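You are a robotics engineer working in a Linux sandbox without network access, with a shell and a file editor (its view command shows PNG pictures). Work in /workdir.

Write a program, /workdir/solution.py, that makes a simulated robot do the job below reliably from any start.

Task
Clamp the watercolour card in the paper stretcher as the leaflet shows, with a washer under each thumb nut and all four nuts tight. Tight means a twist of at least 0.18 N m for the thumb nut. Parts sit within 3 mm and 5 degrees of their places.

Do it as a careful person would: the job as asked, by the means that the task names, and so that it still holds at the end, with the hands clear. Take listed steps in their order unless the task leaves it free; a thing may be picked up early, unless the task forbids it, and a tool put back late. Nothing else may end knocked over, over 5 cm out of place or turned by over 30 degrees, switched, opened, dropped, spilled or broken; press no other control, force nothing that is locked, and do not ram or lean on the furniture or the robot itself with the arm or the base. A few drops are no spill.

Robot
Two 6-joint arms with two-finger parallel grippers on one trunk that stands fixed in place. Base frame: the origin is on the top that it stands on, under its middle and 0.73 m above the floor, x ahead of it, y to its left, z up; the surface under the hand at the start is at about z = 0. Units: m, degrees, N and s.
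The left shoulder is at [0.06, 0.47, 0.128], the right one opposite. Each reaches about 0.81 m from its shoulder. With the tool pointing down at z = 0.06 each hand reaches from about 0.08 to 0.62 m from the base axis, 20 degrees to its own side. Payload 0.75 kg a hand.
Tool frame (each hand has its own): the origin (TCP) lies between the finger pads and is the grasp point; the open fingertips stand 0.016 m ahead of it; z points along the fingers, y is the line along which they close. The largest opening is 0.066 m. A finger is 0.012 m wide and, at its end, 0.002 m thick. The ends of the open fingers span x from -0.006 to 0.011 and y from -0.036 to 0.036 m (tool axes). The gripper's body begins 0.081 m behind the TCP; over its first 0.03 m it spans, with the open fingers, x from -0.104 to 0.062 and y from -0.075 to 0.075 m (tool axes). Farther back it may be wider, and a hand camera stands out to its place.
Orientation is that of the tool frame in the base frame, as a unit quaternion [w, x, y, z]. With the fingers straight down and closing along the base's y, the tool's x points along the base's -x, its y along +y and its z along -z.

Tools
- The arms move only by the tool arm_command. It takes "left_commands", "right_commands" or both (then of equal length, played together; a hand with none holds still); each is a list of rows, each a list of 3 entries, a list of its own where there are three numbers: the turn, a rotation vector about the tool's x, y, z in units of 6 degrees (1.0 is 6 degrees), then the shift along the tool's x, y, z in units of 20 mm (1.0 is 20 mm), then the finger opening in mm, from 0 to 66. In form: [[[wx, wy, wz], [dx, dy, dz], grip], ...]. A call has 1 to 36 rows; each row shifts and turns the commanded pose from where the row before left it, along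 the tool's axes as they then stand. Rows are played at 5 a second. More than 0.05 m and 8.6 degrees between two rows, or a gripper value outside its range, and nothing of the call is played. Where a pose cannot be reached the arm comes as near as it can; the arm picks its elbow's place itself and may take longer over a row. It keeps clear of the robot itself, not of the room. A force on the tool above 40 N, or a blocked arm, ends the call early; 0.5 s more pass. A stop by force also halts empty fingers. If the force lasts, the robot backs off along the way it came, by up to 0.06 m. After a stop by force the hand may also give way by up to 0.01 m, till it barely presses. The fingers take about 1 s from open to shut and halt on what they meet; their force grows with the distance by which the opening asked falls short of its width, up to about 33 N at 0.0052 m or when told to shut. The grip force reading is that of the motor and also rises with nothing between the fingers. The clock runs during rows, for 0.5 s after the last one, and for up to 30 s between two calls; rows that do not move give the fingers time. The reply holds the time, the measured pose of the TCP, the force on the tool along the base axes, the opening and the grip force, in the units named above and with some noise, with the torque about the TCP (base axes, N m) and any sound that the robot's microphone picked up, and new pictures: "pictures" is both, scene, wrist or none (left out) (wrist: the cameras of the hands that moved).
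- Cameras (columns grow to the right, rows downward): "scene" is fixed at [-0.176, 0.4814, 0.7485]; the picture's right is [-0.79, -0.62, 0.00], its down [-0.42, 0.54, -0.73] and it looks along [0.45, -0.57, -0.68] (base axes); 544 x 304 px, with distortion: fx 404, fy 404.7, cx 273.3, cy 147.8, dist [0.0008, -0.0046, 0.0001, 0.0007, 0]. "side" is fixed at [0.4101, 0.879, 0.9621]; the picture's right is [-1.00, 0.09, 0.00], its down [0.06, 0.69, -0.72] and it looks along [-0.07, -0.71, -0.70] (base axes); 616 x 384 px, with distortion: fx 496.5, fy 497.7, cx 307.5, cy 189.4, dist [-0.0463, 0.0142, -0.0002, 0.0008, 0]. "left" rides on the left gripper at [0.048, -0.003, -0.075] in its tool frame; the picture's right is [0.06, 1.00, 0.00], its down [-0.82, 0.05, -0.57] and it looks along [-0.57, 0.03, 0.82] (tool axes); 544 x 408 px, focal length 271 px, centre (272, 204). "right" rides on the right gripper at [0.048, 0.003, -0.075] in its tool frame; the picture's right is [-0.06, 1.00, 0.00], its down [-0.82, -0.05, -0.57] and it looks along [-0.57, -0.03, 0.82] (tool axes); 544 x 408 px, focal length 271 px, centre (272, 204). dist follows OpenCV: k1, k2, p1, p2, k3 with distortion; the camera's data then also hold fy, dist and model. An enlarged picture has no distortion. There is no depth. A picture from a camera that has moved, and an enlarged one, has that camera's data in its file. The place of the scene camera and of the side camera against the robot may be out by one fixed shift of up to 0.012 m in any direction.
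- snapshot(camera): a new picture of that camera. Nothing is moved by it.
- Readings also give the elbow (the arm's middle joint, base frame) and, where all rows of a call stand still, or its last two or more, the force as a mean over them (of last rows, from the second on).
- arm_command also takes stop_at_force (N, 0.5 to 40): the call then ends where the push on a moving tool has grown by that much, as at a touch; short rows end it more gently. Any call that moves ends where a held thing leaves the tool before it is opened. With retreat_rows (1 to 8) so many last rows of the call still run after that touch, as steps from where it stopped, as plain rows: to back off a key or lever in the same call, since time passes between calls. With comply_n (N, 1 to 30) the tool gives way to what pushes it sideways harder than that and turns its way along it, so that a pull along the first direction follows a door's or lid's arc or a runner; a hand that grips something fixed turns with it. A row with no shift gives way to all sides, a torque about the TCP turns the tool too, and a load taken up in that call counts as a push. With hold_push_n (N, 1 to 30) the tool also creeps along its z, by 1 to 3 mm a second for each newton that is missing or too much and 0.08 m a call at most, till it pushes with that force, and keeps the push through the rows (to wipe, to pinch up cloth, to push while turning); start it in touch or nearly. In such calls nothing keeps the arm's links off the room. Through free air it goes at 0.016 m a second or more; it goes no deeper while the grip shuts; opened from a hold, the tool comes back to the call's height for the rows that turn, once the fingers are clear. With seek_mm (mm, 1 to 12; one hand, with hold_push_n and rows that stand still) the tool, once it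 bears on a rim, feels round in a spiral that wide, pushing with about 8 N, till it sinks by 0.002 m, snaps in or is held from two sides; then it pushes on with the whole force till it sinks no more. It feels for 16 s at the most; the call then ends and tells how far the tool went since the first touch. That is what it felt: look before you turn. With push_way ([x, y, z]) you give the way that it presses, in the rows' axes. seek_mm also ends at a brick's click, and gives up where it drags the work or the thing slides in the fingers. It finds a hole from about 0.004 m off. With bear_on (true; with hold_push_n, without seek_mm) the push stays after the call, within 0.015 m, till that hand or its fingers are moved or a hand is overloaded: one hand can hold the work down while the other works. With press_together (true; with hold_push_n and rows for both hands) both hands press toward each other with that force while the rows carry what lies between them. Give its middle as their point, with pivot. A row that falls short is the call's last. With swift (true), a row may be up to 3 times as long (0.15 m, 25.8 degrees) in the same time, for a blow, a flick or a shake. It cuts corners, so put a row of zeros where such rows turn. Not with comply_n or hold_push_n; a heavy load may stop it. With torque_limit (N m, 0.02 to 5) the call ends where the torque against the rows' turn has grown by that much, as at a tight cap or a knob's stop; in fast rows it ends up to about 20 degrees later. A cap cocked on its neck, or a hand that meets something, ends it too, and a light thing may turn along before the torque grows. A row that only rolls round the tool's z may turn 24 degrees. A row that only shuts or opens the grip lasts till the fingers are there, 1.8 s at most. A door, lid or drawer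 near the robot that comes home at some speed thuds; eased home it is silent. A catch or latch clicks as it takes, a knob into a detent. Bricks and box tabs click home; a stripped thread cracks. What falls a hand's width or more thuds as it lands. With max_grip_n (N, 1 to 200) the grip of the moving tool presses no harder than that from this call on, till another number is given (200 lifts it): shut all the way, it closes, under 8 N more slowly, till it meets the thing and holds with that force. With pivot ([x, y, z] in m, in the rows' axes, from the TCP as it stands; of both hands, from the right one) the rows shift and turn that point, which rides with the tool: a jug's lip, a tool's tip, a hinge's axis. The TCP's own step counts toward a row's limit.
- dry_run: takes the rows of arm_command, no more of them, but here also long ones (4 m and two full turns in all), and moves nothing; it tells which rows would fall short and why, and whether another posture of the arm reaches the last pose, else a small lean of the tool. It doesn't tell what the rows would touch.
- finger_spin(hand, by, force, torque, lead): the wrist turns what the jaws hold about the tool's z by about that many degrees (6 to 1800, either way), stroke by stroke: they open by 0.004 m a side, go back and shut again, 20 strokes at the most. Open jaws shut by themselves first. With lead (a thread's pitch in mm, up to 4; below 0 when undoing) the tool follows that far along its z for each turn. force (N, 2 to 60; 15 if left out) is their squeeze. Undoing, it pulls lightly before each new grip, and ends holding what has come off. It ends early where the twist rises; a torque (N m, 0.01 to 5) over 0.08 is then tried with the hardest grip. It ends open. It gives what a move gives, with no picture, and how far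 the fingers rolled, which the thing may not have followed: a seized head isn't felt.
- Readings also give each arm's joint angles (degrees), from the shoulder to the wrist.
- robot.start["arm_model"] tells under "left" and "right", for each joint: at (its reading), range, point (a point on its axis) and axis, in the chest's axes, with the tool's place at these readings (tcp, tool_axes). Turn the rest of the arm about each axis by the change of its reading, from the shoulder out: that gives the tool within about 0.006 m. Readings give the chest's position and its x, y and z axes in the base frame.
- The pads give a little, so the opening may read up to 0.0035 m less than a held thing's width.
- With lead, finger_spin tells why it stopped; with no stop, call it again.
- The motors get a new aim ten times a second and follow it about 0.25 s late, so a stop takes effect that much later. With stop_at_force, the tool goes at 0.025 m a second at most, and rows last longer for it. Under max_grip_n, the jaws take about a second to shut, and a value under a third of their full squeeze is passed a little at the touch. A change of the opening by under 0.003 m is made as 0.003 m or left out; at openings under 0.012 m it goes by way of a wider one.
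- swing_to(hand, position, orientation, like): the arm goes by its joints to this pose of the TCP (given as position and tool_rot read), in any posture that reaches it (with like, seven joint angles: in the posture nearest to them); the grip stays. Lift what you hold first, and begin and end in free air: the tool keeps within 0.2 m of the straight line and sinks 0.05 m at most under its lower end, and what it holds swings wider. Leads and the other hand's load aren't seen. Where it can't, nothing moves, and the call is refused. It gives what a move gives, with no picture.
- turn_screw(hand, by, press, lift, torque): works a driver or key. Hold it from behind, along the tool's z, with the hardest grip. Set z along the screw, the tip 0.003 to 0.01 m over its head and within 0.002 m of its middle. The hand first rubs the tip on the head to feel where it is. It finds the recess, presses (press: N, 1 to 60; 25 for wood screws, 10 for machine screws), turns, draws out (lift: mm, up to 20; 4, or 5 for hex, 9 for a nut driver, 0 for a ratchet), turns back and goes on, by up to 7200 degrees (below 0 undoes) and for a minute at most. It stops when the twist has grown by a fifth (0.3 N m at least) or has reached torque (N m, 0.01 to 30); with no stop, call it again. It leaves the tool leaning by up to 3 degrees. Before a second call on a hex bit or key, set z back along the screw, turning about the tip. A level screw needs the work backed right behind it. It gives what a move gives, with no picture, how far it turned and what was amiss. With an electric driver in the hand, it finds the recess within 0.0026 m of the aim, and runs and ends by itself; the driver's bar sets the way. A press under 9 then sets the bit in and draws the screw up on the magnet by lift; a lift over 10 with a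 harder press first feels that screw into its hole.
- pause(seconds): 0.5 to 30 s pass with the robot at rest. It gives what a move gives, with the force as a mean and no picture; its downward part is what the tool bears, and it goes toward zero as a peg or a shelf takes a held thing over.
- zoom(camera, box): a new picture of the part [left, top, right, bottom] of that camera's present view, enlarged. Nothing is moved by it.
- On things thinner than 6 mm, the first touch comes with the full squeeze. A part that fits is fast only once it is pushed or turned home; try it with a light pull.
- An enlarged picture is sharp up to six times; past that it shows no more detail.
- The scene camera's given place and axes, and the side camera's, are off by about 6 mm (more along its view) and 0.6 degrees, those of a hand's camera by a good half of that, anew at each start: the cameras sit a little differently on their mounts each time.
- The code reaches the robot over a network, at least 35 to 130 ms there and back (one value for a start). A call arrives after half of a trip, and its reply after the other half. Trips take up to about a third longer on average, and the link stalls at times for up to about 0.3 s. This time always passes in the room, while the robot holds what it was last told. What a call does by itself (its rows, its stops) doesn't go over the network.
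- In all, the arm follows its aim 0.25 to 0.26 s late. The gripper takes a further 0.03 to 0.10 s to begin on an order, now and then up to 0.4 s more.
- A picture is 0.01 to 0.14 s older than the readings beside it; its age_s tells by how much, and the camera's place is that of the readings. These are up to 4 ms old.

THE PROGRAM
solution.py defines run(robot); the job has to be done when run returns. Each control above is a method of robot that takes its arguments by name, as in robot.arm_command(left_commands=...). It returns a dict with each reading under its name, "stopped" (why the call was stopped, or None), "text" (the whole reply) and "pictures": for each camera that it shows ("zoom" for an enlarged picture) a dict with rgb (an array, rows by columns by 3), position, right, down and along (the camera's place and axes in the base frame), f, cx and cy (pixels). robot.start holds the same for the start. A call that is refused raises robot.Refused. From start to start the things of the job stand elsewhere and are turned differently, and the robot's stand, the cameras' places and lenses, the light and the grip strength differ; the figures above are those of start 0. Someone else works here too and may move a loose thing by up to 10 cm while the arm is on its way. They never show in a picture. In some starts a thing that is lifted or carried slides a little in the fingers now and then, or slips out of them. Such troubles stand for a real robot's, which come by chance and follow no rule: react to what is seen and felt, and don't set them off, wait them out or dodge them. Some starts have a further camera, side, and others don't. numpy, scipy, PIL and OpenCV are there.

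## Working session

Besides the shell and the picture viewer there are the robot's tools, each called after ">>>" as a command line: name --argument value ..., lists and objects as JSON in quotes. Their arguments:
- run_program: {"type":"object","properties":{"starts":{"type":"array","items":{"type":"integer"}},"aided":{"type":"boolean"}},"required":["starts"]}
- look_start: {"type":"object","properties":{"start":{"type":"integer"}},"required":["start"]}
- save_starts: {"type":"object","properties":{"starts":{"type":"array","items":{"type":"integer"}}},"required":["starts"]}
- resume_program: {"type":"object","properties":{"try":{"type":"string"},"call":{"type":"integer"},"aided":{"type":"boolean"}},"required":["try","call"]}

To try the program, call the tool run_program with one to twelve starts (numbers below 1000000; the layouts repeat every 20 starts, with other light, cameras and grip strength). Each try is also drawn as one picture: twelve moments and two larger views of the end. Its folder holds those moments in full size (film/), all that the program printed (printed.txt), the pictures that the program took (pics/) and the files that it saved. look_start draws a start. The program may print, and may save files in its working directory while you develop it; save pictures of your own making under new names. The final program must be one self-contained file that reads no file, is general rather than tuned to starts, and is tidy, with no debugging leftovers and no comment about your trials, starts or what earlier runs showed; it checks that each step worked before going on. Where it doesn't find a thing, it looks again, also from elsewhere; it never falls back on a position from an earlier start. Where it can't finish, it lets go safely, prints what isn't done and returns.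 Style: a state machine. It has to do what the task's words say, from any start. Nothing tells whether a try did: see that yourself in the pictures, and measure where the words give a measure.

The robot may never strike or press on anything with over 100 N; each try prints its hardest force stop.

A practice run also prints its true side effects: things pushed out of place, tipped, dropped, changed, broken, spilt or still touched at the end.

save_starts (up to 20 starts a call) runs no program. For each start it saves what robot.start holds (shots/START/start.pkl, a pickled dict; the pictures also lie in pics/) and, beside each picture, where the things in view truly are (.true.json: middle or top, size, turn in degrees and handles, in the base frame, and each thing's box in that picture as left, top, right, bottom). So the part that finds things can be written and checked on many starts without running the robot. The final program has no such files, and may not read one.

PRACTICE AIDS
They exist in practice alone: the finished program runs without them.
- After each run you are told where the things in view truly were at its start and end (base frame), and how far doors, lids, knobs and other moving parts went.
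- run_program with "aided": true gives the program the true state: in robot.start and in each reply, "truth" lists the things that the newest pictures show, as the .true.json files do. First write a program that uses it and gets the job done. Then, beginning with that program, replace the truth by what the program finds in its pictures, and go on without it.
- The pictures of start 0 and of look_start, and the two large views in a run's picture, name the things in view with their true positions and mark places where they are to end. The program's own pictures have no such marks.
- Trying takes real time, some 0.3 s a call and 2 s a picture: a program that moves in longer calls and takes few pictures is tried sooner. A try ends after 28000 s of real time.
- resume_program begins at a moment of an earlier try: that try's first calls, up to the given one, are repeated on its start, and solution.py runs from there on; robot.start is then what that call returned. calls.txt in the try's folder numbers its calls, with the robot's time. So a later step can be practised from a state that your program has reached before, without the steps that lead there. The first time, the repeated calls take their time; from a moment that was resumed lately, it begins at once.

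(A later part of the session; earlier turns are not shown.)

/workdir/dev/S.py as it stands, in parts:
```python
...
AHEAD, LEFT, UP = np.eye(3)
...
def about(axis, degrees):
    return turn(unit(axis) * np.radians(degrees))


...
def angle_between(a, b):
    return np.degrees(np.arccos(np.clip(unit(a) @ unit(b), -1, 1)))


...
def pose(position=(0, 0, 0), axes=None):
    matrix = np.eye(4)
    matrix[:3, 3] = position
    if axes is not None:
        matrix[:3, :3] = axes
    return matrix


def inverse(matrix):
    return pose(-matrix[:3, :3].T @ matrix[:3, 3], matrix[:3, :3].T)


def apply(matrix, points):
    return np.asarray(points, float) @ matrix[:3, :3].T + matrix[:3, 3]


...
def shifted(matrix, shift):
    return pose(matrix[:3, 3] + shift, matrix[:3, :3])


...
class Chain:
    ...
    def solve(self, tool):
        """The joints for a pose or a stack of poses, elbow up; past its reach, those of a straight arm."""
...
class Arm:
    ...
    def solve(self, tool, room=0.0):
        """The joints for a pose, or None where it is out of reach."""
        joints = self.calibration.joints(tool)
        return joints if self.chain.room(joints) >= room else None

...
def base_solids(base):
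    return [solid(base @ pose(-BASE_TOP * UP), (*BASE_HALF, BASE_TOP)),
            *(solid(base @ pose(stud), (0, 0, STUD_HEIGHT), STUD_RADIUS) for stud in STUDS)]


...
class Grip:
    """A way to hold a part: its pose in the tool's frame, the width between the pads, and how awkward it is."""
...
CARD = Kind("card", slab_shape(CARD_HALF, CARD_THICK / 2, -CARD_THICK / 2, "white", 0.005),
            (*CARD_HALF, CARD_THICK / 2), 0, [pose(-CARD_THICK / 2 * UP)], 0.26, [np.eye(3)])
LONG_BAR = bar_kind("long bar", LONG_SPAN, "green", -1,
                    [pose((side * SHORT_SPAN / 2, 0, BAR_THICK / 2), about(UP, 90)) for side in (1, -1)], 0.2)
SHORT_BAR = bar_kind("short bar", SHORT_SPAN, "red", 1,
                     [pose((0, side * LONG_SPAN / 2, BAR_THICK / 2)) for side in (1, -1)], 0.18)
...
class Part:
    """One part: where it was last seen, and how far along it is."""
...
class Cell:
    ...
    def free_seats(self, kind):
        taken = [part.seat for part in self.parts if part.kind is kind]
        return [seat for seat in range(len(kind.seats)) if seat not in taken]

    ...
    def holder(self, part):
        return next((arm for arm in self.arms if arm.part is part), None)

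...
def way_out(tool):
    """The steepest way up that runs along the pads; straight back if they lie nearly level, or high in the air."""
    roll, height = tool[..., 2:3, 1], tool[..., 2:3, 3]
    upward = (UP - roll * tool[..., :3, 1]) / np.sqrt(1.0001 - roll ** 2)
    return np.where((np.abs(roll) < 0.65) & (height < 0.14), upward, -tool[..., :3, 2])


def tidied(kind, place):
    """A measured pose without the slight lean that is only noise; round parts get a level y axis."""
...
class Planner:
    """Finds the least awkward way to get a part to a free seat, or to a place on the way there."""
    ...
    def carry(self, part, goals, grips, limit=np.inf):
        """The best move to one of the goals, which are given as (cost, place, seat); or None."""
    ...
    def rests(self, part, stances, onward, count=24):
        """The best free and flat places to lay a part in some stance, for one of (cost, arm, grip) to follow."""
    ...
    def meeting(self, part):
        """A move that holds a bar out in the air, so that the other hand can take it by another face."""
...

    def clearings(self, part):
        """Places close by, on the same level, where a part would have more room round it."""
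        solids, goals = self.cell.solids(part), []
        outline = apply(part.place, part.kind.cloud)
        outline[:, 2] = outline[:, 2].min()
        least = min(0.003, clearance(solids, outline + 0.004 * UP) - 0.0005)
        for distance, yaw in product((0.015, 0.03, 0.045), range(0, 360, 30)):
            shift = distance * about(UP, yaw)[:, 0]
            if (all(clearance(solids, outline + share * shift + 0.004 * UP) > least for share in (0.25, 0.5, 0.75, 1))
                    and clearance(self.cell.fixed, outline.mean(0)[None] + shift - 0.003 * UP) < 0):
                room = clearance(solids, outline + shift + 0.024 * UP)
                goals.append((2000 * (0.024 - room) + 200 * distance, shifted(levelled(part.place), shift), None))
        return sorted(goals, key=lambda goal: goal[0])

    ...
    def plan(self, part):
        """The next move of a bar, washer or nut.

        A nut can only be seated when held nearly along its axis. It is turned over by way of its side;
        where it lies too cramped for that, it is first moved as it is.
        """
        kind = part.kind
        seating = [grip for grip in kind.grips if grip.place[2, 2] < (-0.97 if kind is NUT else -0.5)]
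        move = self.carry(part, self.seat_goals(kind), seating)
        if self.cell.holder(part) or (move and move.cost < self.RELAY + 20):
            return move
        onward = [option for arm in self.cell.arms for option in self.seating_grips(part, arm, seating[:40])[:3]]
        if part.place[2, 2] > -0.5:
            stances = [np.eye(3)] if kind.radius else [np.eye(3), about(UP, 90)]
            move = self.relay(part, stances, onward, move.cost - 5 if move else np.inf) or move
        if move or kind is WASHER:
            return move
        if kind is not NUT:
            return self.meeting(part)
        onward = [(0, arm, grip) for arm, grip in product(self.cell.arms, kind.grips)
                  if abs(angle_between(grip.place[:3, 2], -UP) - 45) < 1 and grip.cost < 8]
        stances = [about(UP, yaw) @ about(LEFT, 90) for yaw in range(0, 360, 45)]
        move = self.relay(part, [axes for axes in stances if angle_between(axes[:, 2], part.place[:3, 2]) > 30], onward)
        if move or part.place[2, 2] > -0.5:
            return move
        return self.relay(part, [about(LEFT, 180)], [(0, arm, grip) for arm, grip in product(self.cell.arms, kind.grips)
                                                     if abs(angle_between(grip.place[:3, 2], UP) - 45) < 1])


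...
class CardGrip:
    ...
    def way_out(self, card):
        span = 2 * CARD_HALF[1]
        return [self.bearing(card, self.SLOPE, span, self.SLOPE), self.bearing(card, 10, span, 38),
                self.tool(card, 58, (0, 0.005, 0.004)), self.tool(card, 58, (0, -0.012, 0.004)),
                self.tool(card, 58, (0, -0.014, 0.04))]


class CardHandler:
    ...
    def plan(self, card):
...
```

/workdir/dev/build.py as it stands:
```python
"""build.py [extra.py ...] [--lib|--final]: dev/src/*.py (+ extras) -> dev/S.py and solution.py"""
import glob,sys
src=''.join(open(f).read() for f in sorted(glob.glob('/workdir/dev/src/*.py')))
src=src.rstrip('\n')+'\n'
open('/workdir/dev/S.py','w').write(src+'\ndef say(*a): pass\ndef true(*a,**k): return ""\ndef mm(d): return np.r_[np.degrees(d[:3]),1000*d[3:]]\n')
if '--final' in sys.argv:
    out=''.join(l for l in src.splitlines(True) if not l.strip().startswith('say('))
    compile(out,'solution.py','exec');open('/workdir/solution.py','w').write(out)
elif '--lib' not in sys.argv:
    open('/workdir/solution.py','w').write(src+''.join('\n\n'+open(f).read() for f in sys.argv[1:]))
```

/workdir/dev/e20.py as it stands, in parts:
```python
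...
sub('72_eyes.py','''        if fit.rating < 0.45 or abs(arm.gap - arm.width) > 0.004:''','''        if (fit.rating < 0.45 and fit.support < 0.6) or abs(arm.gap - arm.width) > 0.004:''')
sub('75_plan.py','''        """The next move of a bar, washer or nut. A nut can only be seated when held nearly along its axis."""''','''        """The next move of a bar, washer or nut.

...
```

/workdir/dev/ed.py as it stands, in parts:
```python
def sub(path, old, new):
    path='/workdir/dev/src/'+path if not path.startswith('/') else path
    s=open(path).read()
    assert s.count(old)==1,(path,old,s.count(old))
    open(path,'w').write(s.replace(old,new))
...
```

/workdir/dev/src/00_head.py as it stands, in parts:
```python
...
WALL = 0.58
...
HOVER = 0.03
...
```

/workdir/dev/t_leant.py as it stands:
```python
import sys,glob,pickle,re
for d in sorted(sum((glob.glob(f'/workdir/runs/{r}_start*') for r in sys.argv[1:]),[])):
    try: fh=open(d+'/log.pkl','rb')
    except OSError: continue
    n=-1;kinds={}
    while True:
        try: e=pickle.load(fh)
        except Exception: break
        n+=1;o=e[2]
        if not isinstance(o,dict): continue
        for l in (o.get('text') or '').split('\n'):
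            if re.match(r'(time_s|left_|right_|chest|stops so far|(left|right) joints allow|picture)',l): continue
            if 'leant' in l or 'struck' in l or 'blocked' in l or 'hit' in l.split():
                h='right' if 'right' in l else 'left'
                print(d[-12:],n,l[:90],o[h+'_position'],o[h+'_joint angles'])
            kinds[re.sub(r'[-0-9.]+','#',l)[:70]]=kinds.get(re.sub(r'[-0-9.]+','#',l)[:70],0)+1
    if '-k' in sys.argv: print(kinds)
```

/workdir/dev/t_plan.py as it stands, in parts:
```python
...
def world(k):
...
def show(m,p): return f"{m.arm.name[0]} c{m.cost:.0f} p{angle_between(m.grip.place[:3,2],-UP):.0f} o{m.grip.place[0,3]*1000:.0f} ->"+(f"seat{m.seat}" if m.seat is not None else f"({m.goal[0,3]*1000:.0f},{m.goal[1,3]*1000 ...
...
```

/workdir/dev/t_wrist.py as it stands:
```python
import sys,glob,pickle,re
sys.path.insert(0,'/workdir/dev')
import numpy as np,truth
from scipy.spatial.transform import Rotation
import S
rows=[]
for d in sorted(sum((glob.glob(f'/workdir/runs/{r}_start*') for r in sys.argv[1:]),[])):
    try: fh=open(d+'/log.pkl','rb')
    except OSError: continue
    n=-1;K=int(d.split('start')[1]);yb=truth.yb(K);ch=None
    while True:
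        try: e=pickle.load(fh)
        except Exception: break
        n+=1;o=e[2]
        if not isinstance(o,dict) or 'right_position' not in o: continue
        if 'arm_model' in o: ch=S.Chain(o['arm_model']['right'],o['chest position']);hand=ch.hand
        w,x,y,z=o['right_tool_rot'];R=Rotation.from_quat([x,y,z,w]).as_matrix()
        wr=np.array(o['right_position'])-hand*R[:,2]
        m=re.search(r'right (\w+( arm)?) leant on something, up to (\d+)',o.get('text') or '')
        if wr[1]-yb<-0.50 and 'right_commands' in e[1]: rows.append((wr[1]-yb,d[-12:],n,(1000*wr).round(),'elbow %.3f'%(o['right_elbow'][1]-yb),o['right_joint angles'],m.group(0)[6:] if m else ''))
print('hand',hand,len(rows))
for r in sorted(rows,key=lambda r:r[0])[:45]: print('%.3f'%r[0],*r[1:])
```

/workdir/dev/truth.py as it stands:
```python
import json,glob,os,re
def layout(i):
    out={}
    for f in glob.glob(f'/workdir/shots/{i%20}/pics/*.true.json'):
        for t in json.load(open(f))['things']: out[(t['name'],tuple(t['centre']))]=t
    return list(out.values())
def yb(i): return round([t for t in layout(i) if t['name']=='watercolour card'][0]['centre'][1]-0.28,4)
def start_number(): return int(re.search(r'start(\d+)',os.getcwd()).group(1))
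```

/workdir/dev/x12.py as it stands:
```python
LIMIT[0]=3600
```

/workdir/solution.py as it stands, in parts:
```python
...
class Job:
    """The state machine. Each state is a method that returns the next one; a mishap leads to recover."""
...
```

```bash
cd /workdir && sed -n 1,40p dev/off.py | cut -c1-200; ls shots | tr '\n' ' '; ls runs/034_start201/ck* runs/034_start211/ck* | head -24 | tr '\n' ' '
```

```text
"""offline helpers: rebuild shots from a run folder"""
import sys,pickle,time,glob; sys.path.insert(0,'/workdir/dev')
from S import *; import S; from rd import load,folder; from viz import *; from mont import mont; from dbg import mm,wrap; import truth
np.set_printoptions(precision=2,suppress=True,linewidth=220)
class Fake:
    def __init__(s,start): s.start=start
def with_rgb(run,i,o):
    d=folder(run)
    for c,p in (o.get('pictures') or {}).items():
        if 'png' in p: p['rgb']=cv2.imdecode(p['png'],1)
        if 'rgb' not in p: p['rgb']=cv2.imread(f'{d}/pics/{i:03d}_{c}.png')[...,::-1].copy()
    return o
def shot_of(arm,run,L,i):
    arm.note(with_rgb(run,i,L[i][2]));return arm.shot()
def cell_from(d):
    cell=Cell(Fake(d['start']));cell.base=d['base'];cell.fixed=surroundings(cell.base,[a.chain.shoulder for a in cell.arms])
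    for a in cell.arms:a.calibration.errors=d['cal'][a.name]
    return cell
def save(ims,cols,w=None): mont(ims,cols,'/workdir/dev/m.png',w)
def cell_ck(run,tag='survey'):
    d=pickle.load(open(folder(run)+f'/ck_{tag}.pkl','rb'));cell=Cell(Fake(d['start']));cell.base=d['base'];cell.fixed=surroundings(cell.base,[a.chain.shoulder for a in cell.arms])
    for a in cell.arms:a.calibration.errors=d['arms'][a.name]['errors'];a.calibration.covariance=d['arms'][a.name]['cov'];a.sightings=d['arms'][a.name]['sightings']
    for n,v in d['parts']:
        p=Part([k for k in KINDS if k.name==n][0],v['place']);vars(p).update(v);cell.parts.append(p)
    return cell
def view_at(cell,run,L,i):
    o=L[i][2];c=[c for c in (o.get('pictures') or {}) if c in('left','right')]
    if not c: return None,None
    a=getattr(cell,c[0]);return a,a.view(shot_of(a,run,L,i))
def ortho(view,base,z,x0,x1,y0,y1,res):
    xs=np.arange(x1,x0,-res);ys=np.arange(y1,y0,-res)
    P=apply(base,np.stack([*np.meshgrid(xs,ys,indexing='ij'),np.full((len(xs),len(ys)),z-BASE_TOP)],-1))
    px=view.project(P);im=np.ascontiguousarray(np.clip(view.sample(view.image,px),0,255)[...,::-1].astype(np.uint8))*view.shows(px)[...,None].astype(np.uint8)
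    for v in np.arange(np.ceil(x0/.05)*.05,x1,.05): cv2.line(im,(0,int((x1-v)/res)),(8,int((x1-v)/res)),(0,0,255),1);cv2.putText(im,'%.0f'%(v*1000),(10,int((x1-v)/res)+4),0,.35,(0,0,255),1)
    for v in np.arange(np.ceil(y0/.05)*.05,y1,.05): cv2.line(im,(int((y1-v)/res),0),(int((y1-v)/res),8),(0,0,255),1);cv2.putText(im,'%.0f'%(v*1000),(int((y1-v)/res)-10,20),0,.35,(0,0,255),1)
    return im
def job_at(run,n):
    """cell from the checkpoint of a job run at call n; L indexed by absolute call number"""
    d=pickle.load(open(sorted(glob.glob(folder(run)+f'/ck_{n:03d}_*.pkl'))[0],'rb'))
    cell=Cell(Fake(pickle.load(open(d['start'],'rb'))[2]));cell.base=d['base'];cell.fixed=d['fixed'];cell.room=d.get('room',d['fixed'])
0 1 10 11 12 13 14 15 16 17 18 19 2 3 4 5 6 7 8 9 runs/034_start201/ck_030_113.0.pkl runs/034_start201/ck_069_226.7.pkl runs/034_start201/ck_080_245.9.pkl runs/034_start201/ck_092_271.5.pkl runs/034_start201/ck_094_283.2.pkl runs/034_start201/ck_098_296.3.pkl runs/034_start201/ck_127_362.1.pkl runs/034_start201/ck_161_434.9.pkl runs/034_start201/ck_200_504.7.pkl runs/034_start201/ck_237_580.8.pkl runs/034_start201/ck_258_618.4.pkl runs/034_start201/ck_284_663.4.pkl runs/034_start201/ck_325_751.7.pkl runs/034_start201/ck_368_845.2.pkl runs/034_start201/ck_404_918.5.pkl runs/034_start201/ck_495_1108.5.pkl runs/034_start201/ck_553_1256.2.pkl runs/034_start201/ck_638_1439.1.pkl runs/034_start201/ck_664_1510.1.pkl runs/034_start201/ck_690_1569.0.pkl runs/034_start201/ck_840_1847.3.pkl runs/034_start201/ck_865_1923.7.pkl runs/034_start201/ck_999_2177.4.pkl runs/034_start211/ck_030_116.6.pkl 
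```

```bash
cd /workdir/dev && cat > t_wall.py <<'EOF'
"""t_wall.py layouts | rand seed n: bar plans with the wall set; old (no wrist limit) against new"""
from t_plan import *
def chain(cell,p,place,wr):
    S.WRIST_ROOM=wr;pl=Planner(cell);p.place=place;s='';seat=None;worst=1
    for n in range(4):
        m=pl.plan(p)
        if not m: s+='NONE';break
        if not cell.holder(p):
            tool=p.place@m.twin@inverse(m.grip.place);hv=shifted(tool,HOVER*way_out(tool))
            worst=min(worst,apply(hv,-m.arm.chain.hand*UP)[1]-cell.base[1,3])
        s+=show(m,p)+(' aloft' if m.aloft else '')+' | '
        for a in cell.arms:a.part=None
        if m.aloft:
            a=m.arm;a.part=p;a.grip=m.grip.place;a.keep=a.joints;a.joints=a.solve(m.goal@inverse(m.grip.place));p.place=m.goal;continue
        if m.seat is not None: seat=m.seat;break
        p.place=tidied(p.kind,shifted(m.goal,-0.0015*UP))
    for a in cell.arms:
        a.part=None
        if hasattr(a,'keep'): a.joints=a.keep
    return s+' wrist %.3f'%worst,seat
def setup(k):
    cell=world(k);cell.right.chain.wall=cell.base[1,3]-WALL;cell.fixed+=base_solids(cell.base)
    c=[p for p in cell.parts if p.kind is CARD][0];c.place=cell.base@CARD.seats[0];c.seat=0
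    return cell
if sys.argv[1]!='rand':
  for k in map(int,sys.argv[1:]):
    cell=setup(k)
    for kind in (LONG_BAR,SHORT_BAR):
        for p in sorted([p for p in cell.parts if p.kind is kind],key=lambda p:abs(p.place[1,3])):
            pl=p.place.copy();old,_=chain(cell,p,pl,-1);new,seat=chain(cell,p,pl,0.036)
            if old!=new or 'NONE' in new: print(k,kind.name,(pl[:3,3]*1000).round(),'t%.0f'%angle_between(pl[:3,2],UP),'\n    old',old,'\n    new',new,flush=True)
            p.seat=seat if seat is not None else cell.free_seats(kind)[0];p.place=cell.base@kind.seats[p.seat]
else:
  rng=np.random.default_rng(int(sys.argv[2]));n=0
  while n<int(sys.argv[3]):
    cell=setup(rng.choice([1,3,11]));kind=[LONG_BAR,SHORT_BAR][rng.integers(2)]
    cell.parts=[p for p in cell.parts if p.kind not in(LONG_BAR,SHORT_BAR)]
    roll=rng.choice([0,0,33,90,180]);yaw=rng.uniform(0,360) if roll!=33 else rng.normal()*8
    y=rng.uniform(-0.55,-0.45) if roll!=33 else -0.43
    R=about(UP,yaw)@about(AHEAD,roll);z=-(kind.cloud@R.T)[:,2].min()
    P=pose((0.36+rng.uniform(-.1,.1),cell.base[1,3]+y,z),R)
    ys=apply(P,kind.cloud)[:,1]-cell.base[1,3]
    if ys.min()<-0.585 or (roll!=33 and ys.max()>-0.412): continue
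    p=Part(kind,P);cell.parts.append(p);n+=1
    old,_=chain(cell,p,P,-1);new,_=chain(cell,p,P,0.036)
    print(kind.name,'y %.3f yaw %.0f roll %d'%(y,yaw,roll),'SAME '+new if old==new else '\n    old '+old+'\n    new '+new,flush=True)
EOF
(time python3 t_wall.py $(seq 0 19) > /tmp/w1.txt 2>&1) 2>&1 | grep real & (time python3 t_wall.py rand 1 24 > /tmp/w2.txt 2>&1) 2>&1 | grep real; wait; cut -c1-200 /tmp/w1.txt /tmp/w2.txt
```

```text
real	0m22.533s
real	1m11.740s
1 long bar [ 422. -532.   14.] t34 
    old r c28 p0 o3 ->seat0 |  wrist -0.562 
    new NONE wrist 1.000
11 short bar [ 384. -543.   14.] t31 
    old r c30 p20 o3 ->seat0 |  wrist -0.565 
    new r c42 p20 o32 ->seat0 |  wrist -0.534
short bar y -0.430 yaw -4 roll 33 
    old r c21 p10 o3 ->seat1 |  wrist -0.564
    new NONE wrist 1.000
long bar y -0.430 yaw 8 roll 33 
    old r c29 p10 o3 ->seat1 |  wrist -0.565
    new NONE wrist 1.000
long bar y -0.430 yaw 17 roll 33 
    old r c24 p10 o24 ->seat1 |  wrist -0.537
    new r c27 p10 o24 ->seat1 |  wrist -0.537
short bar y -0.430 yaw 1 roll 33 
    old r c19 p0 o3 ->seat1 |  wrist -0.562
    new NONE wrist 1.000
short bar y -0.430 yaw 0 roll 33 
    old r c19 p0 o3 ->seat1 |  wrist -0.562
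    new NONE wrist 1.000
short bar y -0.535 yaw 347 roll 180 SAME NONE wrist 1.000
long bar y -0.491 yaw 152 roll 180 SAME NONE wrist 1.000
short bar y -0.430 yaw -12 roll 33 
    old r c28 p0 o34 ->seat1 |  wrist -0.553
    new r c34 p20 o17 ->seat1 |  wrist -0.534
short bar y -0.526 yaw 359 roll 0 SAME NONE wrist 1.000
long bar y -0.484 yaw 152 roll 0 SAME r c18 p10 o-59 ->seat1 |  wrist -0.437
short bar y -0.430 yaw -12 roll 33 
    old r c26 p20 o3 ->seat1 |  wrist -0.569
    new r c33 p20 o17 ->seat1 |  wrist -0.534
long bar y -0.430 yaw 20 roll 33 
    old r c25 p10 o24 ->seat1 |  wrist -0.531
    new r c26 p10 o24 ->seat1 |  wrist -0.531
long bar y -0.430 yaw -7 roll 33 
    old r c20 p10 o3 ->seat1 |  wrist -0.565
    new NONE wrist 1.000
short bar y -0.430 yaw 4 roll 33 
    old r c20 p0 o3 ->seat1 |  wrist -0.562
    new NONE wrist 1.000
long bar y -0.430 yaw -9 roll 33 
    old r c27 p0 o24 ->seat1 |  wrist -0.557
    new r c37 p20 o43 ->seat1 |  wrist -0.536
long bar y -0.471 yaw 182 roll 0 SAME r c1 p0 o3 ->seat1 |  wrist -0.471
short bar y -0.535 yaw 189 roll 90 SAME NONE wrist 1.000
long bar y -0.548 yaw 181 roll 0 SAME NONE wrist 1.000
long bar y -0.520 yaw 6 roll 180 SAME NONE wrist 1.000
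short bar y -0.496 yaw 347 roll 0 SAME NONE wrist 1.000
short bar y -0.531 yaw 12 roll 180 SAME NONE wrist 1.000
long bar y -0.430 yaw -4 roll 33 
    old r c22 p0 o3 ->seat1 |  wrist -0.562
    new NONE wrist 1.000
long bar y -0.533 yaw 17 roll 0 SAME NONE wrist 1.000
short bar y -0.455 yaw 345 roll 0 SAME r c2 p0 o3 ->seat1 |  wrist -0.455
```

```bash
cd /workdir && cat > dev/e37.py <<'EOF'
from ed import *
sub('75_plan.py', '''    def clearings(self, part):
''', '''    def flattening(self, part):
        """A move that lays a leaning bar flat. It is taken a little askew, where the hand has no room to lean as far."""
        kind = part.kind
        stances = [about(UP, yaw) @ about(AHEAD, 180 * (part.place[2, 2] < 0)) for yaw in (0, 90)]
        goals = self.rests(part, stances, [(0, *option) for option in product(self.cell.arms, kind.grips[:4])])
        return self.carry(part, goals, [Grip(grip.place @ pose(axes=about(AHEAD, roll)), grip.width, grip.cost + 2 * abs(roll))
                                        for grip in kind.grips for roll in (7, -7, 14, -14)])

    def clearings(self, part):
''')
sub('75_plan.py', '''            return self.meeting(part)
''', '''            return self.meeting(part) or self.flattening(part)
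''')
EOF
cd dev && python3 e37.py && cd .. && python3 dev/build.py --lib && cmp solution.py dev/final_035.py && cd dev && python3 - <<'EOF'
import S,numpy as np
for k in (S.LONG_BAR,S.SHORT_BAR): print([(round(g.cost,1),round(g.place[2,2],2),round(g.place[1,2],2)) for g in k.grips[:6]])
EOF
sed -i 's/roll=rng.choice(\[0,0,33,90,180\])/roll=rng.choice([33,33,33,213])/; s/if roll!=33 else/if roll%180!=33 else/g; s/(roll!=33 and/(roll%180!=33 and/; s/else -0.43$/else rng.uniform(-0.436,-0.422)/' t_wall.py
(time python3 t_wall.py 1 11 > /tmp/w1.txt 2>&1) 2>&1 | grep real & (time python3 t_wall.py rand 2 14 > /tmp/w2.txt 2>&1) 2>&1 | grep real; wait; cut -c1-200 /tmp/w1.txt /tmp/w2.txt | grep -v "old"
```

```text
[(np.float64(0.0), np.float64(-1.0), np.float64(0.0)), (np.float64(0.0), np.float64(1.0), np.float64(0.0)), (np.float64(0.0), np.float64(-0.0), np.float64(1.0)), (np.float64(0.0), np.float64(-0.0), np.float64(-1.0)), (np.float64(1.5), np.float64(-0.98), np.float64(0.0)), (np.float64(1.5), np.float64(-0.98), np.float64(0.0))]
[(np.float64(0.0), np.float64(-1.0), np.float64(0.0)), (np.float64(0.0), np.float64(1.0), np.float64(0.0)), (np.float64(0.0), np.float64(-0.0), np.float64(1.0)), (np.float64(0.0), np.float64(-0.0), np.float64(-1.0)), (np.float64(1.5), np.float64(-0.98), np.float64(0.0)), (np.float64(1.5), np.float64(-0.98), np.float64(0.0))]
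real	0m9.784s
real	0m37.416s
1 long bar [ 422. -532.   14.] t34 
    new r c59 p7 o3 ->(375,-328,22 t0) | r c2 p0 o3 ->seat0 |  wrist -0.534
11 short bar [ 384. -543.   14.] t31 
    new r c42 p20 o32 ->seat0 |  wrist -0.534
long bar y -0.435 yaw -3 roll 33 
    new r c63 p12 o3 ->(375,-408,22 t0) | r c1 p0 o3 ->seat1 |  wrist -0.538
short bar y -0.435 yaw -3 roll 33 
    new r c64 p12 o3 ->(315,-408,22 t0) | r c2 p0 o3 ->seat1 |  wrist -0.539
short bar y -0.430 yaw -2 roll 33 
    new r c57 p7 o3 ->(405,-408,22 t0) | r c2 p0 o3 ->seat1 |  wrist -0.537
short bar y -0.422 yaw -1 roll 33 
    new r c56 p7 o3 ->(405,-358,22 t0) | r c2 p0 o3 ->seat1 |  wrist -0.529
long bar y -0.429 yaw 7 roll 33 
    new r c57 p7 o3 ->(375,-358,22 t0) | r c2 p0 o3 ->seat1 |  wrist -0.534
short bar y -0.423 yaw -8 roll 213 
    new r c46 p160 o32 ->(330,50,180 t90) aloft | l c42 p10 o3 ->seat0 |  wrist -0.533
short bar y -0.433 yaw -12 roll 33 
    new r c37 p20 o32 ->seat1 |  wrist -0.534
short bar y -0.427 yaw 6 roll 33 
    new r c36 p20 o32 ->seat1 |  wrist -0.541
short bar y -0.430 yaw -9 roll 213 
    new r c45 p160 o46 ->(330,50,180 t90) aloft | l c38 p0 o3 ->seat0 |  wrist -0.535
long bar y -0.429 yaw -6 roll 33 
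    new r c46 p20 o43 ->seat0 |  wrist -0.541
long bar y -0.435 yaw 11 roll 213 
    new r c46 p160 o43 ->(330,50,180 t90) aloft | l c43 p10 o3 ->seat1 |  wrist -0.536
short bar y -0.423 yaw -11 roll 33 
    new r c29 p20 o3 ->seat1 |  wrist -0.532
long bar y -0.425 yaw 19 roll 33 
    new r c25 p10 o3 ->seat1 |  wrist -0.536
long bar y -0.433 yaw 5 roll 33 
    new r c58 p12 o3 ->(375,-408,22 t0) | r c1 p0 o3 ->seat1 |  wrist -0.535
```

```bash
cd /workdir && cat > dev/x15.py <<'EOF'
_choose=Job.choose
def choose(job):
    bars=[p for p in job.cell.parts if p.kind in(LONG_BAR,SHORT_BAR)]
    if len(bars)==4 and all(p.done for p in bars): return None
    return _choose(job)
Job.choose=choose
EOF
python3 dev/build.py dev/xjob.py dev/x12.py dev/x15.py
```

```text
(no output)
```

>>> run_program --starts '[241,261,281,301,251,271,255,249]' --aided true

```text
start 241: the program ran to its end; ended at 579 s after 233 calls; force stops 0; side effects: none; picture: runs/037_start241/film.png
truly, at the start (base frame, m): watercolour card middle [0.42, 0.172, 0.041], turned -90.0 degrees; long clamp bar middle [0.36, -0.293, 0.02], turned 0.0 degrees; short clamp bar middle [0.314, -0.395, 0.02], turned -170.0 degrees; long clamp bar middle [0.422, -0.532, 0.014], turned 179.0 degrees; short clamp bar middle [0.36, -0.473, 0.02], turned 0.0 degrees; washer middle [0.3, 0.257, 0.022], turned -90.0 degrees; washer middle [0.3, 0.2, 0.022], turned -90.0 degrees; washer middle [0.3, 0.143, 0.022], turned -90.0 degrees; washer middle [0.3, 0.086, 0.022], turned -90.0 degrees; thumb nut middle [0.154, 0.093, 0.008], turned 13.0 degrees; thumb nut middle [0.184, 0.128, 0.012], turned -91.0 degrees; thumb nut middle [0.156, 0.247, 0.008], turned 20.0 degrees; thumb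 nut middle [0.186, -0.199, 0.012], turned -80.0 degrees; stretcher base middle [0.36, -0.108, 0.041], turned -90.0 degrees; stretcher parts board middle [0.36, -0.108, 0.02], turned -90.0 degrees; brush handle middle [0.33, 0.367, 0.053], turned -90.0 degrees
truly, at the end (base frame, m): watercolour card middle [0.361, -0.107, 0.035], turned -90.0 degrees; long clamp bar middle [0.278, -0.108, 0.044], turned 90.0 degrees; short clamp bar middle [0.359, -0.222, 0.044], turned 180.0 degrees; long clamp bar middle [0.442, -0.109, 0.044], turned -90.0 degrees; short clamp bar middle [0.36, 0.005, 0.044], turned 0.0 degrees; washer middle [0.3, 0.257, 0.022], turned -90.0 degrees; washer middle [0.3, 0.2, 0.022], turned -90.0 degrees; washer middle [0.3, 0.143, 0.022], turned -90.0 degrees; washer middle [0.3, 0.086, 0.022], turned -90.0 degrees; thumb nut middle [0.154, 0.093, 0.008], turned 13.0 degrees; thumb nut middle [0.184, 0.128, 0.012], turned -91.0 degrees; thumb nut middle [0.156, 0.247, 0.008], turned 20.0 degrees; thumb nut middle [0.186, -0.199, 0.012], turned -80.0 degrees; brush handle middle [0.33, 0.367, 0.053], turned -90.0 degrees; water pot middle [0.33, 0.447, 0.036], turned -90.0 degrees; brush head middle [0.25, 0.367, 0.041], turned -90.0 degrees
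Not done: 4 x washer, 4 x thumb nut (None)

start 261: the program ran to its end; ended at 666 s after 293 calls; force stops 0; side effects: none; picture: runs/037_start261/film.png
truly, at the start (base frame, m): watercolour card middle [0.42, 0.172, 0.041], turned -90.0 degrees; long clamp bar middle [0.36, -0.293, 0.02], turned 0.0 degrees; short clamp bar middle [0.314, -0.395, 0.02], turned -170.0 degrees; long clamp bar middle [0.422, -0.532, 0.014], turned 179.0 degrees; short clamp bar middle [0.36, -0.473, 0.02], turned 0.0 degrees; washer middle [0.3, 0.257, 0.022], turned -90.0 degrees; washer middle [0.3, 0.2, 0.022], turned -90.0 degrees; washer middle [0.3, 0.143, 0.022], turned -90.0 degrees; washer middle [0.3, 0.086, 0.022], turned -90.0 degrees; thumb nut middle [0.154, 0.093, 0.008], turned 13.0 degrees; thumb nut middle [0.184, 0.128, 0.012], turned -91.0 degrees; thumb nut middle [0.156, 0.247, 0.008], turned 20.0 degrees; thumb nut middle [0.186, -0.199, 0.012], turned -80.0 degrees; stretcher base middle [0.36, -0.108, 0.041], turned -90.0 degrees; stretcher parts board middle [0.36, -0.108, 0.02], turned -90.0 degrees; stretcher leaflet middle [0.649, -0.132, 0.133], turned -90.0 degrees
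truly, at the end (base frame, m): watercolour card middle [0.359, -0.109, 0.035], turned -90.0 degrees; long clamp bar middle [0.277, -0.109, 0.044], turned 90.0 degrees; short clamp bar middle [0.36, -0.222, 0.044], turned 180.0 degrees; long clamp bar middle [0.443, -0.108, 0.044], turned -90.0 degrees; short clamp bar middle [0.361, 0.005, 0.044], turned 0.0 degrees; washer middle [0.3, 0.257, 0.022], turned -90.0 degrees; washer middle [0.3, 0.2, 0.022], turned -90.0 degrees; washer middle [0.3, 0.143, 0.022], turned -90.0 degrees; washer middle [0.3, 0.086, 0.022], turned -90.0 degrees; thumb nut middle [0.154, 0.093, 0.008], turned 13.0 degrees; thumb nut middle [0.184, 0.128, 0.012], turned -91.0 degrees; thumb nut middle [0.156, 0.247, 0.008], turned 20.0 degrees; thumb nut middle [0.186, -0.199, 0.012], turned -80.0 degrees; brush handle middle [0.33, 0.367, 0.053], turned -90.0 degrees; water pot middle [0.33, 0.447, 0.036], turned -90.0 degrees; brush head middle [0.25, 0.367, 0.041], turned -90.0 degrees
Not done: 4 x washer, 4 x thumb nut (None)

start 281: the program ran to its end; ended at 614 s after 265 calls; force stops 0; side effects: none; picture: runs/037_start281/film.png
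truly, at the start (base frame, m): watercolour card middle [0.42, 0.172, 0.041], turned -90.0 degrees; long clamp bar middle [0.36, -0.293, 0.02], turned 0.0 degrees; short clamp bar middle [0.314, -0.395, 0.02], turned -170.0 degrees; long clamp bar middle [0.422, -0.532, 0.014], turned 179.0 degrees; short clamp bar middle [0.36, -0.473, 0.02], turned 0.0 degrees; washer middle [0.3, 0.257, 0.022], turned -90.0 degrees; washer middle [0.3, 0.2, 0.022], turned -90.0 degrees; washer middle [0.3, 0.143, 0.022], turned -90.0 degrees; washer middle [0.3, 0.086, 0.022], turned -90.0 degrees; thumb nut middle [0.154, 0.093, 0.008], turned 13.0 degrees; thumb nut middle [0.184, 0.128, 0.012], turned -91.0 degrees; thumb nut middle [0.156, 0.247, 0.008], turned 20.0 degrees; thumb nut middle [0.186, -0.199, 0.012], turned -80.0 degrees; stretcher base middle [0.36, -0.108, 0.041], turned -90.0 degrees; stretcher parts board middle [0.36, -0.108, 0.02], turned -90.0 degrees; brush handle middle [0.33, 0.367, 0.053], turned -90.0 degrees
truly, at the end (base frame, m): watercolour card middle [0.36, -0.108, 0.035], turned -90.0 degrees; long clamp bar middle [0.277, -0.107, 0.044], turned 90.0 degrees; short clamp bar middle [0.36, -0.221, 0.044], turned 180.0 degrees; long clamp bar middle [0.443, -0.108, 0.044], turned -90.0 degrees; short clamp bar middle [0.36, 0.006, 0.044], turned 0.0 degrees; washer middle [0.3, 0.257, 0.022], turned -90.0 degrees; washer middle [0.3, 0.2, 0.022], turned -90.0 degrees; washer middle [0.3, 0.143, 0.022], turned -90.0 degrees; washer middle [0.3, 0.086, 0.022], turned -90.0 degrees; thumb nut middle [0.154, 0.093, 0.008], turned 13.0 degrees; thumb nut middle [0.184, 0.128, 0.012], turned -91.0 degrees; thumb nut middle [0.156, 0.247, 0.008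], turned 20.0 degrees; thumb nut middle [0.186, -0.199, 0.012], turned -80.0 degrees; brush handle middle [0.33, 0.367, 0.053], turned -90.0 degrees; water pot middle [0.33, 0.447, 0.036], turned -90.0 degrees; brush head middle [0.25, 0.367, 0.041], turned -90.0 degrees
Not done: 4 x washer, 4 x thumb nut (None)

start 301: the program ran to its end; ended at 628 s after 244 calls; force stops 0; side effects: none; picture: runs/037_start301/film.png
truly, at the start (base frame, m): watercolour card middle [0.42, 0.172, 0.041], turned -90.0 degrees; long clamp bar middle [0.36, -0.293, 0.02], turned 0.0 degrees; short clamp bar middle [0.314, -0.395, 0.02], turned -170.0 degrees; long clamp bar middle [0.422, -0.532, 0.014], turned 179.0 degrees; short clamp bar middle [0.36, -0.473, 0.02], turned 0.0 degrees; washer middle [0.3, 0.257, 0.022], turned -90.0 degrees; washer middle [0.3, 0.2, 0.022], turned -90.0 degrees; washer middle [0.3, 0.143, 0.022], turned -90.0 degrees; washer middle [0.3, 0.086, 0.022], turned -90.0 degrees; thumb nut middle [0.154, 0.093, 0.008], turned 13.0 degrees; thumb nut middle [0.184, 0.128, 0.012], turned -91.0 degrees; thumb nut middle [0.156, 0.247, 0.008], turned 20.0 degrees; thumb nut middle [0.186, -0.199, 0.012], turned -80.0 degrees; stretcher base middle [0.36, -0.108, 0.041], turned -90.0 degrees; stretcher parts board middle [0.36, -0.108, 0.02], turned -90.0 degrees; brush handle middle [0.33, 0.367, 0.053], turned -90.0 degrees
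truly, at the end (base frame, m): watercolour card middle [0.359, -0.109, 0.035], turned -90.0 degrees; long clamp bar middle [0.277, -0.109, 0.044], turned 90.0 degrees; short clamp bar middle [0.358, -0.222, 0.044], turned 180.0 degrees; long clamp bar middle [0.442, -0.108, 0.044], turned -90.0 degrees; short clamp bar middle [0.36, 0.005, 0.044], turned 0.0 degrees; washer middle [0.3, 0.257, 0.022], turned -90.0 degrees; washer middle [0.3, 0.2, 0.022], turned -90.0 degrees; washer middle [0.3, 0.143, 0.022], turned -90.0 degrees; washer middle [0.3, 0.086, 0.022], turned -90.0 degrees; thumb nut middle [0.154, 0.093, 0.008], turned 13.0 degrees; thumb nut middle [0.184, 0.128, 0.012], turned -91.0 degrees; thumb nut middle [0.156, 0.247, 0.008], turned 20.0 degrees; thumb nut middle [0.186, -0.199, 0.012], turned -80.0 degrees; brush handle middle [0.33, 0.367, 0.053], turned -90.0 degrees; water pot middle [0.33, 0.447, 0.036], turned -90.0 degrees; brush head middle [0.25, 0.367, 0.041], turned -90.0 degrees
Not done: 4 x washer, 4 x thumb nut (None)

start 251: the program ran to its end; ended at 715 s after 271 calls; force stops 0; side effects: none; picture: runs/037_start251/film.png
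truly, at the start (base frame, m): watercolour card middle [0.42, 0.172, 0.041], turned -90.0 degrees; long clamp bar middle [0.18, -0.152, 0.01], turned 93.0 degrees; short clamp bar middle [0.36, -0.413, 0.02], turned 0.0 degrees; long clamp bar middle [0.36, -0.353, 0.02], turned 0.0 degrees; short clamp bar middle [0.384, -0.543, 0.014], turned 170.0 degrees; washer middle [0.3, 0.257, 0.022], turned -90.0 degrees; washer middle [0.3, 0.2, 0.022], turned -90.0 degrees; washer middle [0.3, 0.143, 0.022], turned -90.0 degrees; washer middle [0.3, 0.086, 0.022], turned -90.0 degrees; thumb nut middle [0.185, 0.259, 0.012], turned -86.0 degrees; thumb nut middle [0.189, 0.177, 0.01], turned 71.0 degrees; thumb nut middle [0.504, -0.03, 0.02], turned -74.0 degrees; thumb nut middle [0.232, 0.056, 0.02], turned 135.0 degrees; stretcher base middle [0.36, -0.108, 0.041], turned -90.0 degrees; stretcher parts board middle [0.36, -0.108, 0.02], turned -90.0 degrees; brush handle middle [0.33, 0.367, 0.053], turned -90.0 degrees
truly, at the end (base frame, m): watercolour card middle [0.36, -0.107, 0.035], turned -90.0 degrees; long clamp bar middle [0.278, -0.107, 0.044], turned -90.0 degrees; short clamp bar middle [0.361, -0.221, 0.044], turned 0.0 degrees; long clamp bar middle [0.443, -0.108, 0.044], turned 90.0 degrees; short clamp bar middle [0.361, 0.006, 0.044], turned 180.0 degrees; washer middle [0.3, 0.257, 0.022], turned -90.0 degrees; washer middle [0.3, 0.2, 0.022], turned -90.0 degrees; washer middle [0.3, 0.143, 0.022], turned -90.0 degrees; washer middle [0.3, 0.086, 0.022], turned -90.0 degrees; thumb nut middle [0.185, 0.259, 0.012], turned -86.0 degrees; thumb nut middle [0.189, 0.177, 0.01], turned 71.0 degrees; thumb nut middle [0.504, -0.03, 0.02],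 turned -74.0 degrees; thumb nut middle [0.232, 0.056, 0.02], turned 135.0 degrees; brush handle middle [0.33, 0.367, 0.053], turned -90.0 degrees; water pot middle [0.33, 0.447, 0.036], turned -90.0 degrees; brush head middle [0.25, 0.367, 0.041], turned -90.0 degrees
Not done: 4 x washer, 4 x thumb nut (None)

start 271: the program ran to its end; ended at 887 s after 467 calls; force stops 0; side effects: none; picture: runs/037_start271/film.png
truly, at the start (base frame, m): watercolour card middle [0.42, 0.172, 0.041], turned -90.0 degrees; long clamp bar middle [0.18, -0.152, 0.01], turned 93.0 degrees; short clamp bar middle [0.36, -0.413, 0.02], turned 0.0 degrees; long clamp bar middle [0.36, -0.353, 0.02], turned 0.0 degrees; short clamp bar middle [0.384, -0.543, 0.014], turned 170.0 degrees; washer middle [0.3, 0.257, 0.022], turned -90.0 degrees; washer middle [0.3, 0.2, 0.022], turned -90.0 degrees; washer middle [0.3, 0.143, 0.022], turned -90.0 degrees; washer middle [0.3, 0.086, 0.022], turned -90.0 degrees; thumb nut middle [0.185, 0.259, 0.012], turned -86.0 degrees; thumb nut middle [0.189, 0.177, 0.01], turned 71.0 degrees; thumb nut middle [0.504, -0.03, 0.02], turned -74.0 degrees; thumb nut middle [0.232, 0.056, 0.02], turned 135.0 degrees; stretcher base middle [0.36, -0.108, 0.041], turned -90.0 degrees; stretcher parts board middle [0.36, -0.108, 0.02], turned -90.0 degrees; brush handle middle [0.33, 0.367, 0.053], turned -90.0 degrees
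truly, at the end (base frame, m): watercolour card middle [0.36, -0.107, 0.035], turned -90.0 degrees; long clamp bar middle [0.277, -0.108, 0.044], turned 90.0 degrees; short clamp bar middle [0.359, -0.221, 0.044], turned 0.0 degrees; long clamp bar middle [0.443, -0.108, 0.044], turned 90.0 degrees; short clamp bar middle [0.361, 0.006, 0.044], turned 180.0 degrees; washer middle [0.3, 0.257, 0.022], turned -90.0 degrees; washer middle [0.3, 0.2, 0.022], turned -90.0 degrees; washer middle [0.3, 0.143, 0.022], turned -90.0 degrees; washer middle [0.3, 0.086, 0.022], turned -90.0 degrees; thumb nut middle [0.185, 0.259, 0.012], turned -86.0 degrees; thumb nut middle [0.189, 0.177, 0.01], turned 71.0 degrees; thumb nut middle [0.504, -0.03, 0.02], turned -74.0 degrees; thumb nut middle [0.232, 0.056, 0.02], turned 135.0 degrees; brush handle middle [0.33, 0.367, 0.053], turned -90.0 degrees; water pot middle [0.33, 0.447, 0.036], turned -90.0 degrees; brush head middle [0.25, 0.367, 0.041], turned -90.0 degrees
Not done: 4 x washer, 4 x thumb nut (the long bar does not go onto its stud)

start 255: the program ran to its end; ended at 777 s after 394 calls; force stops 0; side effects: none; picture: runs/037_start255/film.png
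truly, at the start (base frame, m): watercolour card middle [0.42, 0.222, 0.041], turned -90.0 degrees; long clamp bar middle [0.409, -0.489, 0.015], turned -171.0 degrees; short clamp bar middle [0.339, -0.38, 0.02], turned -180.0 degrees; long clamp bar middle [0.296, -0.301, 0.02], turned -2.0 degrees; short clamp bar middle [0.36, -0.423, 0.02], turned 0.0 degrees; washer middle [0.3, 0.307, 0.022], turned -90.0 degrees; washer middle [0.3, 0.25, 0.022], turned -90.0 degrees; washer middle [0.3, 0.193, 0.022], turned -90.0 degrees; washer middle [0.3, 0.136, 0.022], turned -90.0 degrees; thumb nut middle [0.493, 0.1, 0.02], turned -65.0 degrees; thumb nut middle [0.159, 0.241, 0.008], turned 177.0 degrees; thumb nut middle [0.184, 0.06, 0.008], turned 80.0 degrees; thumb nut middle [0.162, 0.175, 0.008], turned -144.0 degrees; stretcher base middle [0.36, -0.058, 0.041], turned -90.0 degrees; stretcher parts board middle [0.36, -0.058, 0.02], turned -90.0 degrees; brush handle middle [0.33, 0.417, 0.053], turned -90.0 degrees
truly, at the end (base frame, m): watercolour card middle [0.36, -0.058, 0.035], turned -90.0 degrees; long clamp bar middle [0.443, -0.059, 0.044], turned -90.0 degrees; short clamp bar middle [0.359, -0.172, 0.044], turned -180.0 degrees; long clamp bar middle [0.277, -0.058, 0.044], turned 90.0 degrees; short clamp bar middle [0.359, 0.054, 0.044], turned 180.0 degrees; washer middle [0.3, 0.307, 0.022], turned -90.0 degrees; washer middle [0.3, 0.25, 0.022], turned -90.0 degrees; washer middle [0.3, 0.193, 0.022], turned -90.0 degrees; washer middle [0.3, 0.136, 0.022], turned -90.0 degrees; thumb nut middle [0.493, 0.1, 0.02], turned -65.0 degrees; thumb nut middle [0.159, 0.241, 0.008], turned 177.0 degrees; thumb nut middle [0.184, 0.06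, 0.008], turned 80.0 degrees; thumb nut middle [0.162, 0.175, 0.008], turned -144.0 degrees; brush handle middle [0.33, 0.417, 0.053], turned -90.0 degrees; brush head middle [0.25, 0.417, 0.041], turned -90.0 degrees; water pot middle [0.33, 0.497, 0.036], turned -90.0 degrees
Not done: 4 x washer, 4 x thumb nut (None)

start 249: the program ran to its end; ended at 539 s after 213 calls; force stops 0; side effects: none; picture: runs/037_start249/film.png
truly, at the start (base frame, m): watercolour card middle [0.42, 0.172, 0.041], turned -90.0 degrees; long clamp bar middle [0.36, -0.293, 0.02], turned 0.0 degrees; short clamp bar middle [0.467, -0.401, 0.02], turned -176.0 degrees; long clamp bar middle [0.36, -0.353, 0.02], turned 0.0 degrees; short clamp bar middle [0.322, -0.541, 0.017], turned 74.0 degrees; washer middle [0.3, 0.257, 0.022], turned -90.0 degrees; washer middle [0.3, 0.2, 0.022], turned -90.0 degrees; washer middle [0.3, 0.143, 0.022], turned -90.0 degrees; washer middle [0.3, 0.086, 0.022], turned -90.0 degrees; thumb nut middle [0.246, 0.163, 0.02], turned 5.0 degrees; thumb nut middle [0.171, 0.272, 0.008], turned 121.0 degrees; thumb nut middle [0.184, 0.025, 0.012], turned 85.0 degrees; thumb nut middle [0.186, -0.053, 0.012], turned -91.0 degrees; stretcher base middle [0.36, -0.108, 0.041], turned -90.0 degrees; stretcher parts board middle [0.36, -0.108, 0.02], turned -90.0 degrees; brush handle middle [0.33, 0.367, 0.053], turned -90.0 degrees
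truly, at the end (base frame, m): watercolour card middle [0.361, -0.108, 0.035], turned -89.0 degrees; long clamp bar middle [0.277, -0.109, 0.044], turned 90.0 degrees; short clamp bar middle [0.361, -0.222, 0.044], turned 180.0 degrees; long clamp bar middle [0.443, -0.108, 0.044], turned 90.0 degrees; short clamp bar middle [0.361, 0.006, 0.044], turned -180.0 degrees; washer middle [0.3, 0.257, 0.022], turned -90.0 degrees; washer middle [0.3, 0.2, 0.022], turned -90.0 degrees; washer middle [0.3, 0.143, 0.022], turned -90.0 degrees; washer middle [0.3, 0.086, 0.022], turned -90.0 degrees; thumb nut middle [0.246, 0.163, 0.02], turned 5.0 degrees; thumb nut middle [0.171, 0.272, 0.008], turned 121.0 degrees; thumb nut middle [0.184, 0.025, 0.012], turned 85.0 degrees; thumb nut middle [0.186, -0.053, 0.012], turned -91.0 degrees; brush handle middle [0.33, 0.367, 0.053], turned -90.0 degrees; water pot middle [0.33, 0.447, 0.036], turned -90.0 degrees; brush head middle [0.25, 0.367, 0.041], turned -90.0 degrees
Not done: 4 x washer, 4 x thumb nut (None)
```

```bash
cd /workdir && cp dev/final_035.py solution.py; R=$(ls -d runs/*_start241 | tail -1 | sed 's/runs.//; s/_start.*//'); echo $R; python3 dev/t_leant.py $R | cut -c1-200; for d in runs/${R}_start*; do echo "== $d"; grep -E "TROUBLE|Traceback|^END|FINISH" $d/out.txt | cut -c1-160; done; python3 dev/t_wrist.py $R | head -6 | cut -c1-160
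```

```text
037
== runs/037_start241
END [('thumb nut', False), ('thumb nut', False), ('thumb nut', False), ('washer', False), ('washer', False), ('washer', False), ('washer', False), ('thumb nut',
== runs/037_start249
END [('thumb nut', False), ('thumb nut', False), ('thumb nut', False), ('thumb nut', False), ('washer', False), ('washer', False), ('washer', False), ('washer',
== runs/037_start251
END [('thumb nut', False), ('thumb nut', False), ('thumb nut', False), ('washer', False), ('washer', False), ('washer', False), ('thumb nut', False), ('washer',
== runs/037_start255
END [('thumb nut', False), ('thumb nut', False), ('thumb nut', False), ('thumb nut', False), ('washer', False), ('washer', False), ('washer', False), ('washer',
== runs/037_start261
END [('thumb nut', False), ('thumb nut', False), ('thumb nut', False), ('washer', False), ('washer', False), ('washer', False), ('washer', False), ('thumb nut',
== runs/037_start271
TROUBLE the long bar does not go onto its stud
END [('thumb nut', False), ('thumb nut', False), ('thumb nut', False), ('thumb nut', False), ('washer', False), ('washer', False), ('washer', False), ('washer',
== runs/037_start281
END [('thumb nut', False), ('thumb nut', False), ('thumb nut', False), ('washer', False), ('washer', False), ('washer', False), ('washer', False)] 0
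== runs/037_start301
END [('thumb nut', False), ('thumb nut', False), ('thumb nut', False), ('washer', False), ('washer', False), ('washer', False), ('washer', False), ('thumb nut',
hand 0.1997444867824892 45
-0.543 037_start251 214 [ 273. -651.  217.] elbow -0.404 [-40.4, 1.1, 0.0, 133.4, 38.6, 56.4, 128.3] 
-0.543 037_start251 220 [ 271. -651.  221.] elbow -0.401 [-40.6, 0.1, 0.0, 133.5, 38.2, 57.1, 128.7] 
-0.542 037_start301 112 [ 427. -650.  227.] elbow -0.431 [-26.1, 19.7, 0.0, 103.3, 27.0, 73.4, -43.0] 
-0.538 037_start261 135 [ 426. -646.  227.] elbow -0.429 [-25.8, 19.3, 0.0, 103.9, 26.4, 72.9, -42.5] 
-0.538 037_start301 117 [ 428. -646.  224.] elbow -0.430 [-25.6, 19.9, 0.0, 103.8, 27.3, 72.7, -43.5] 
```

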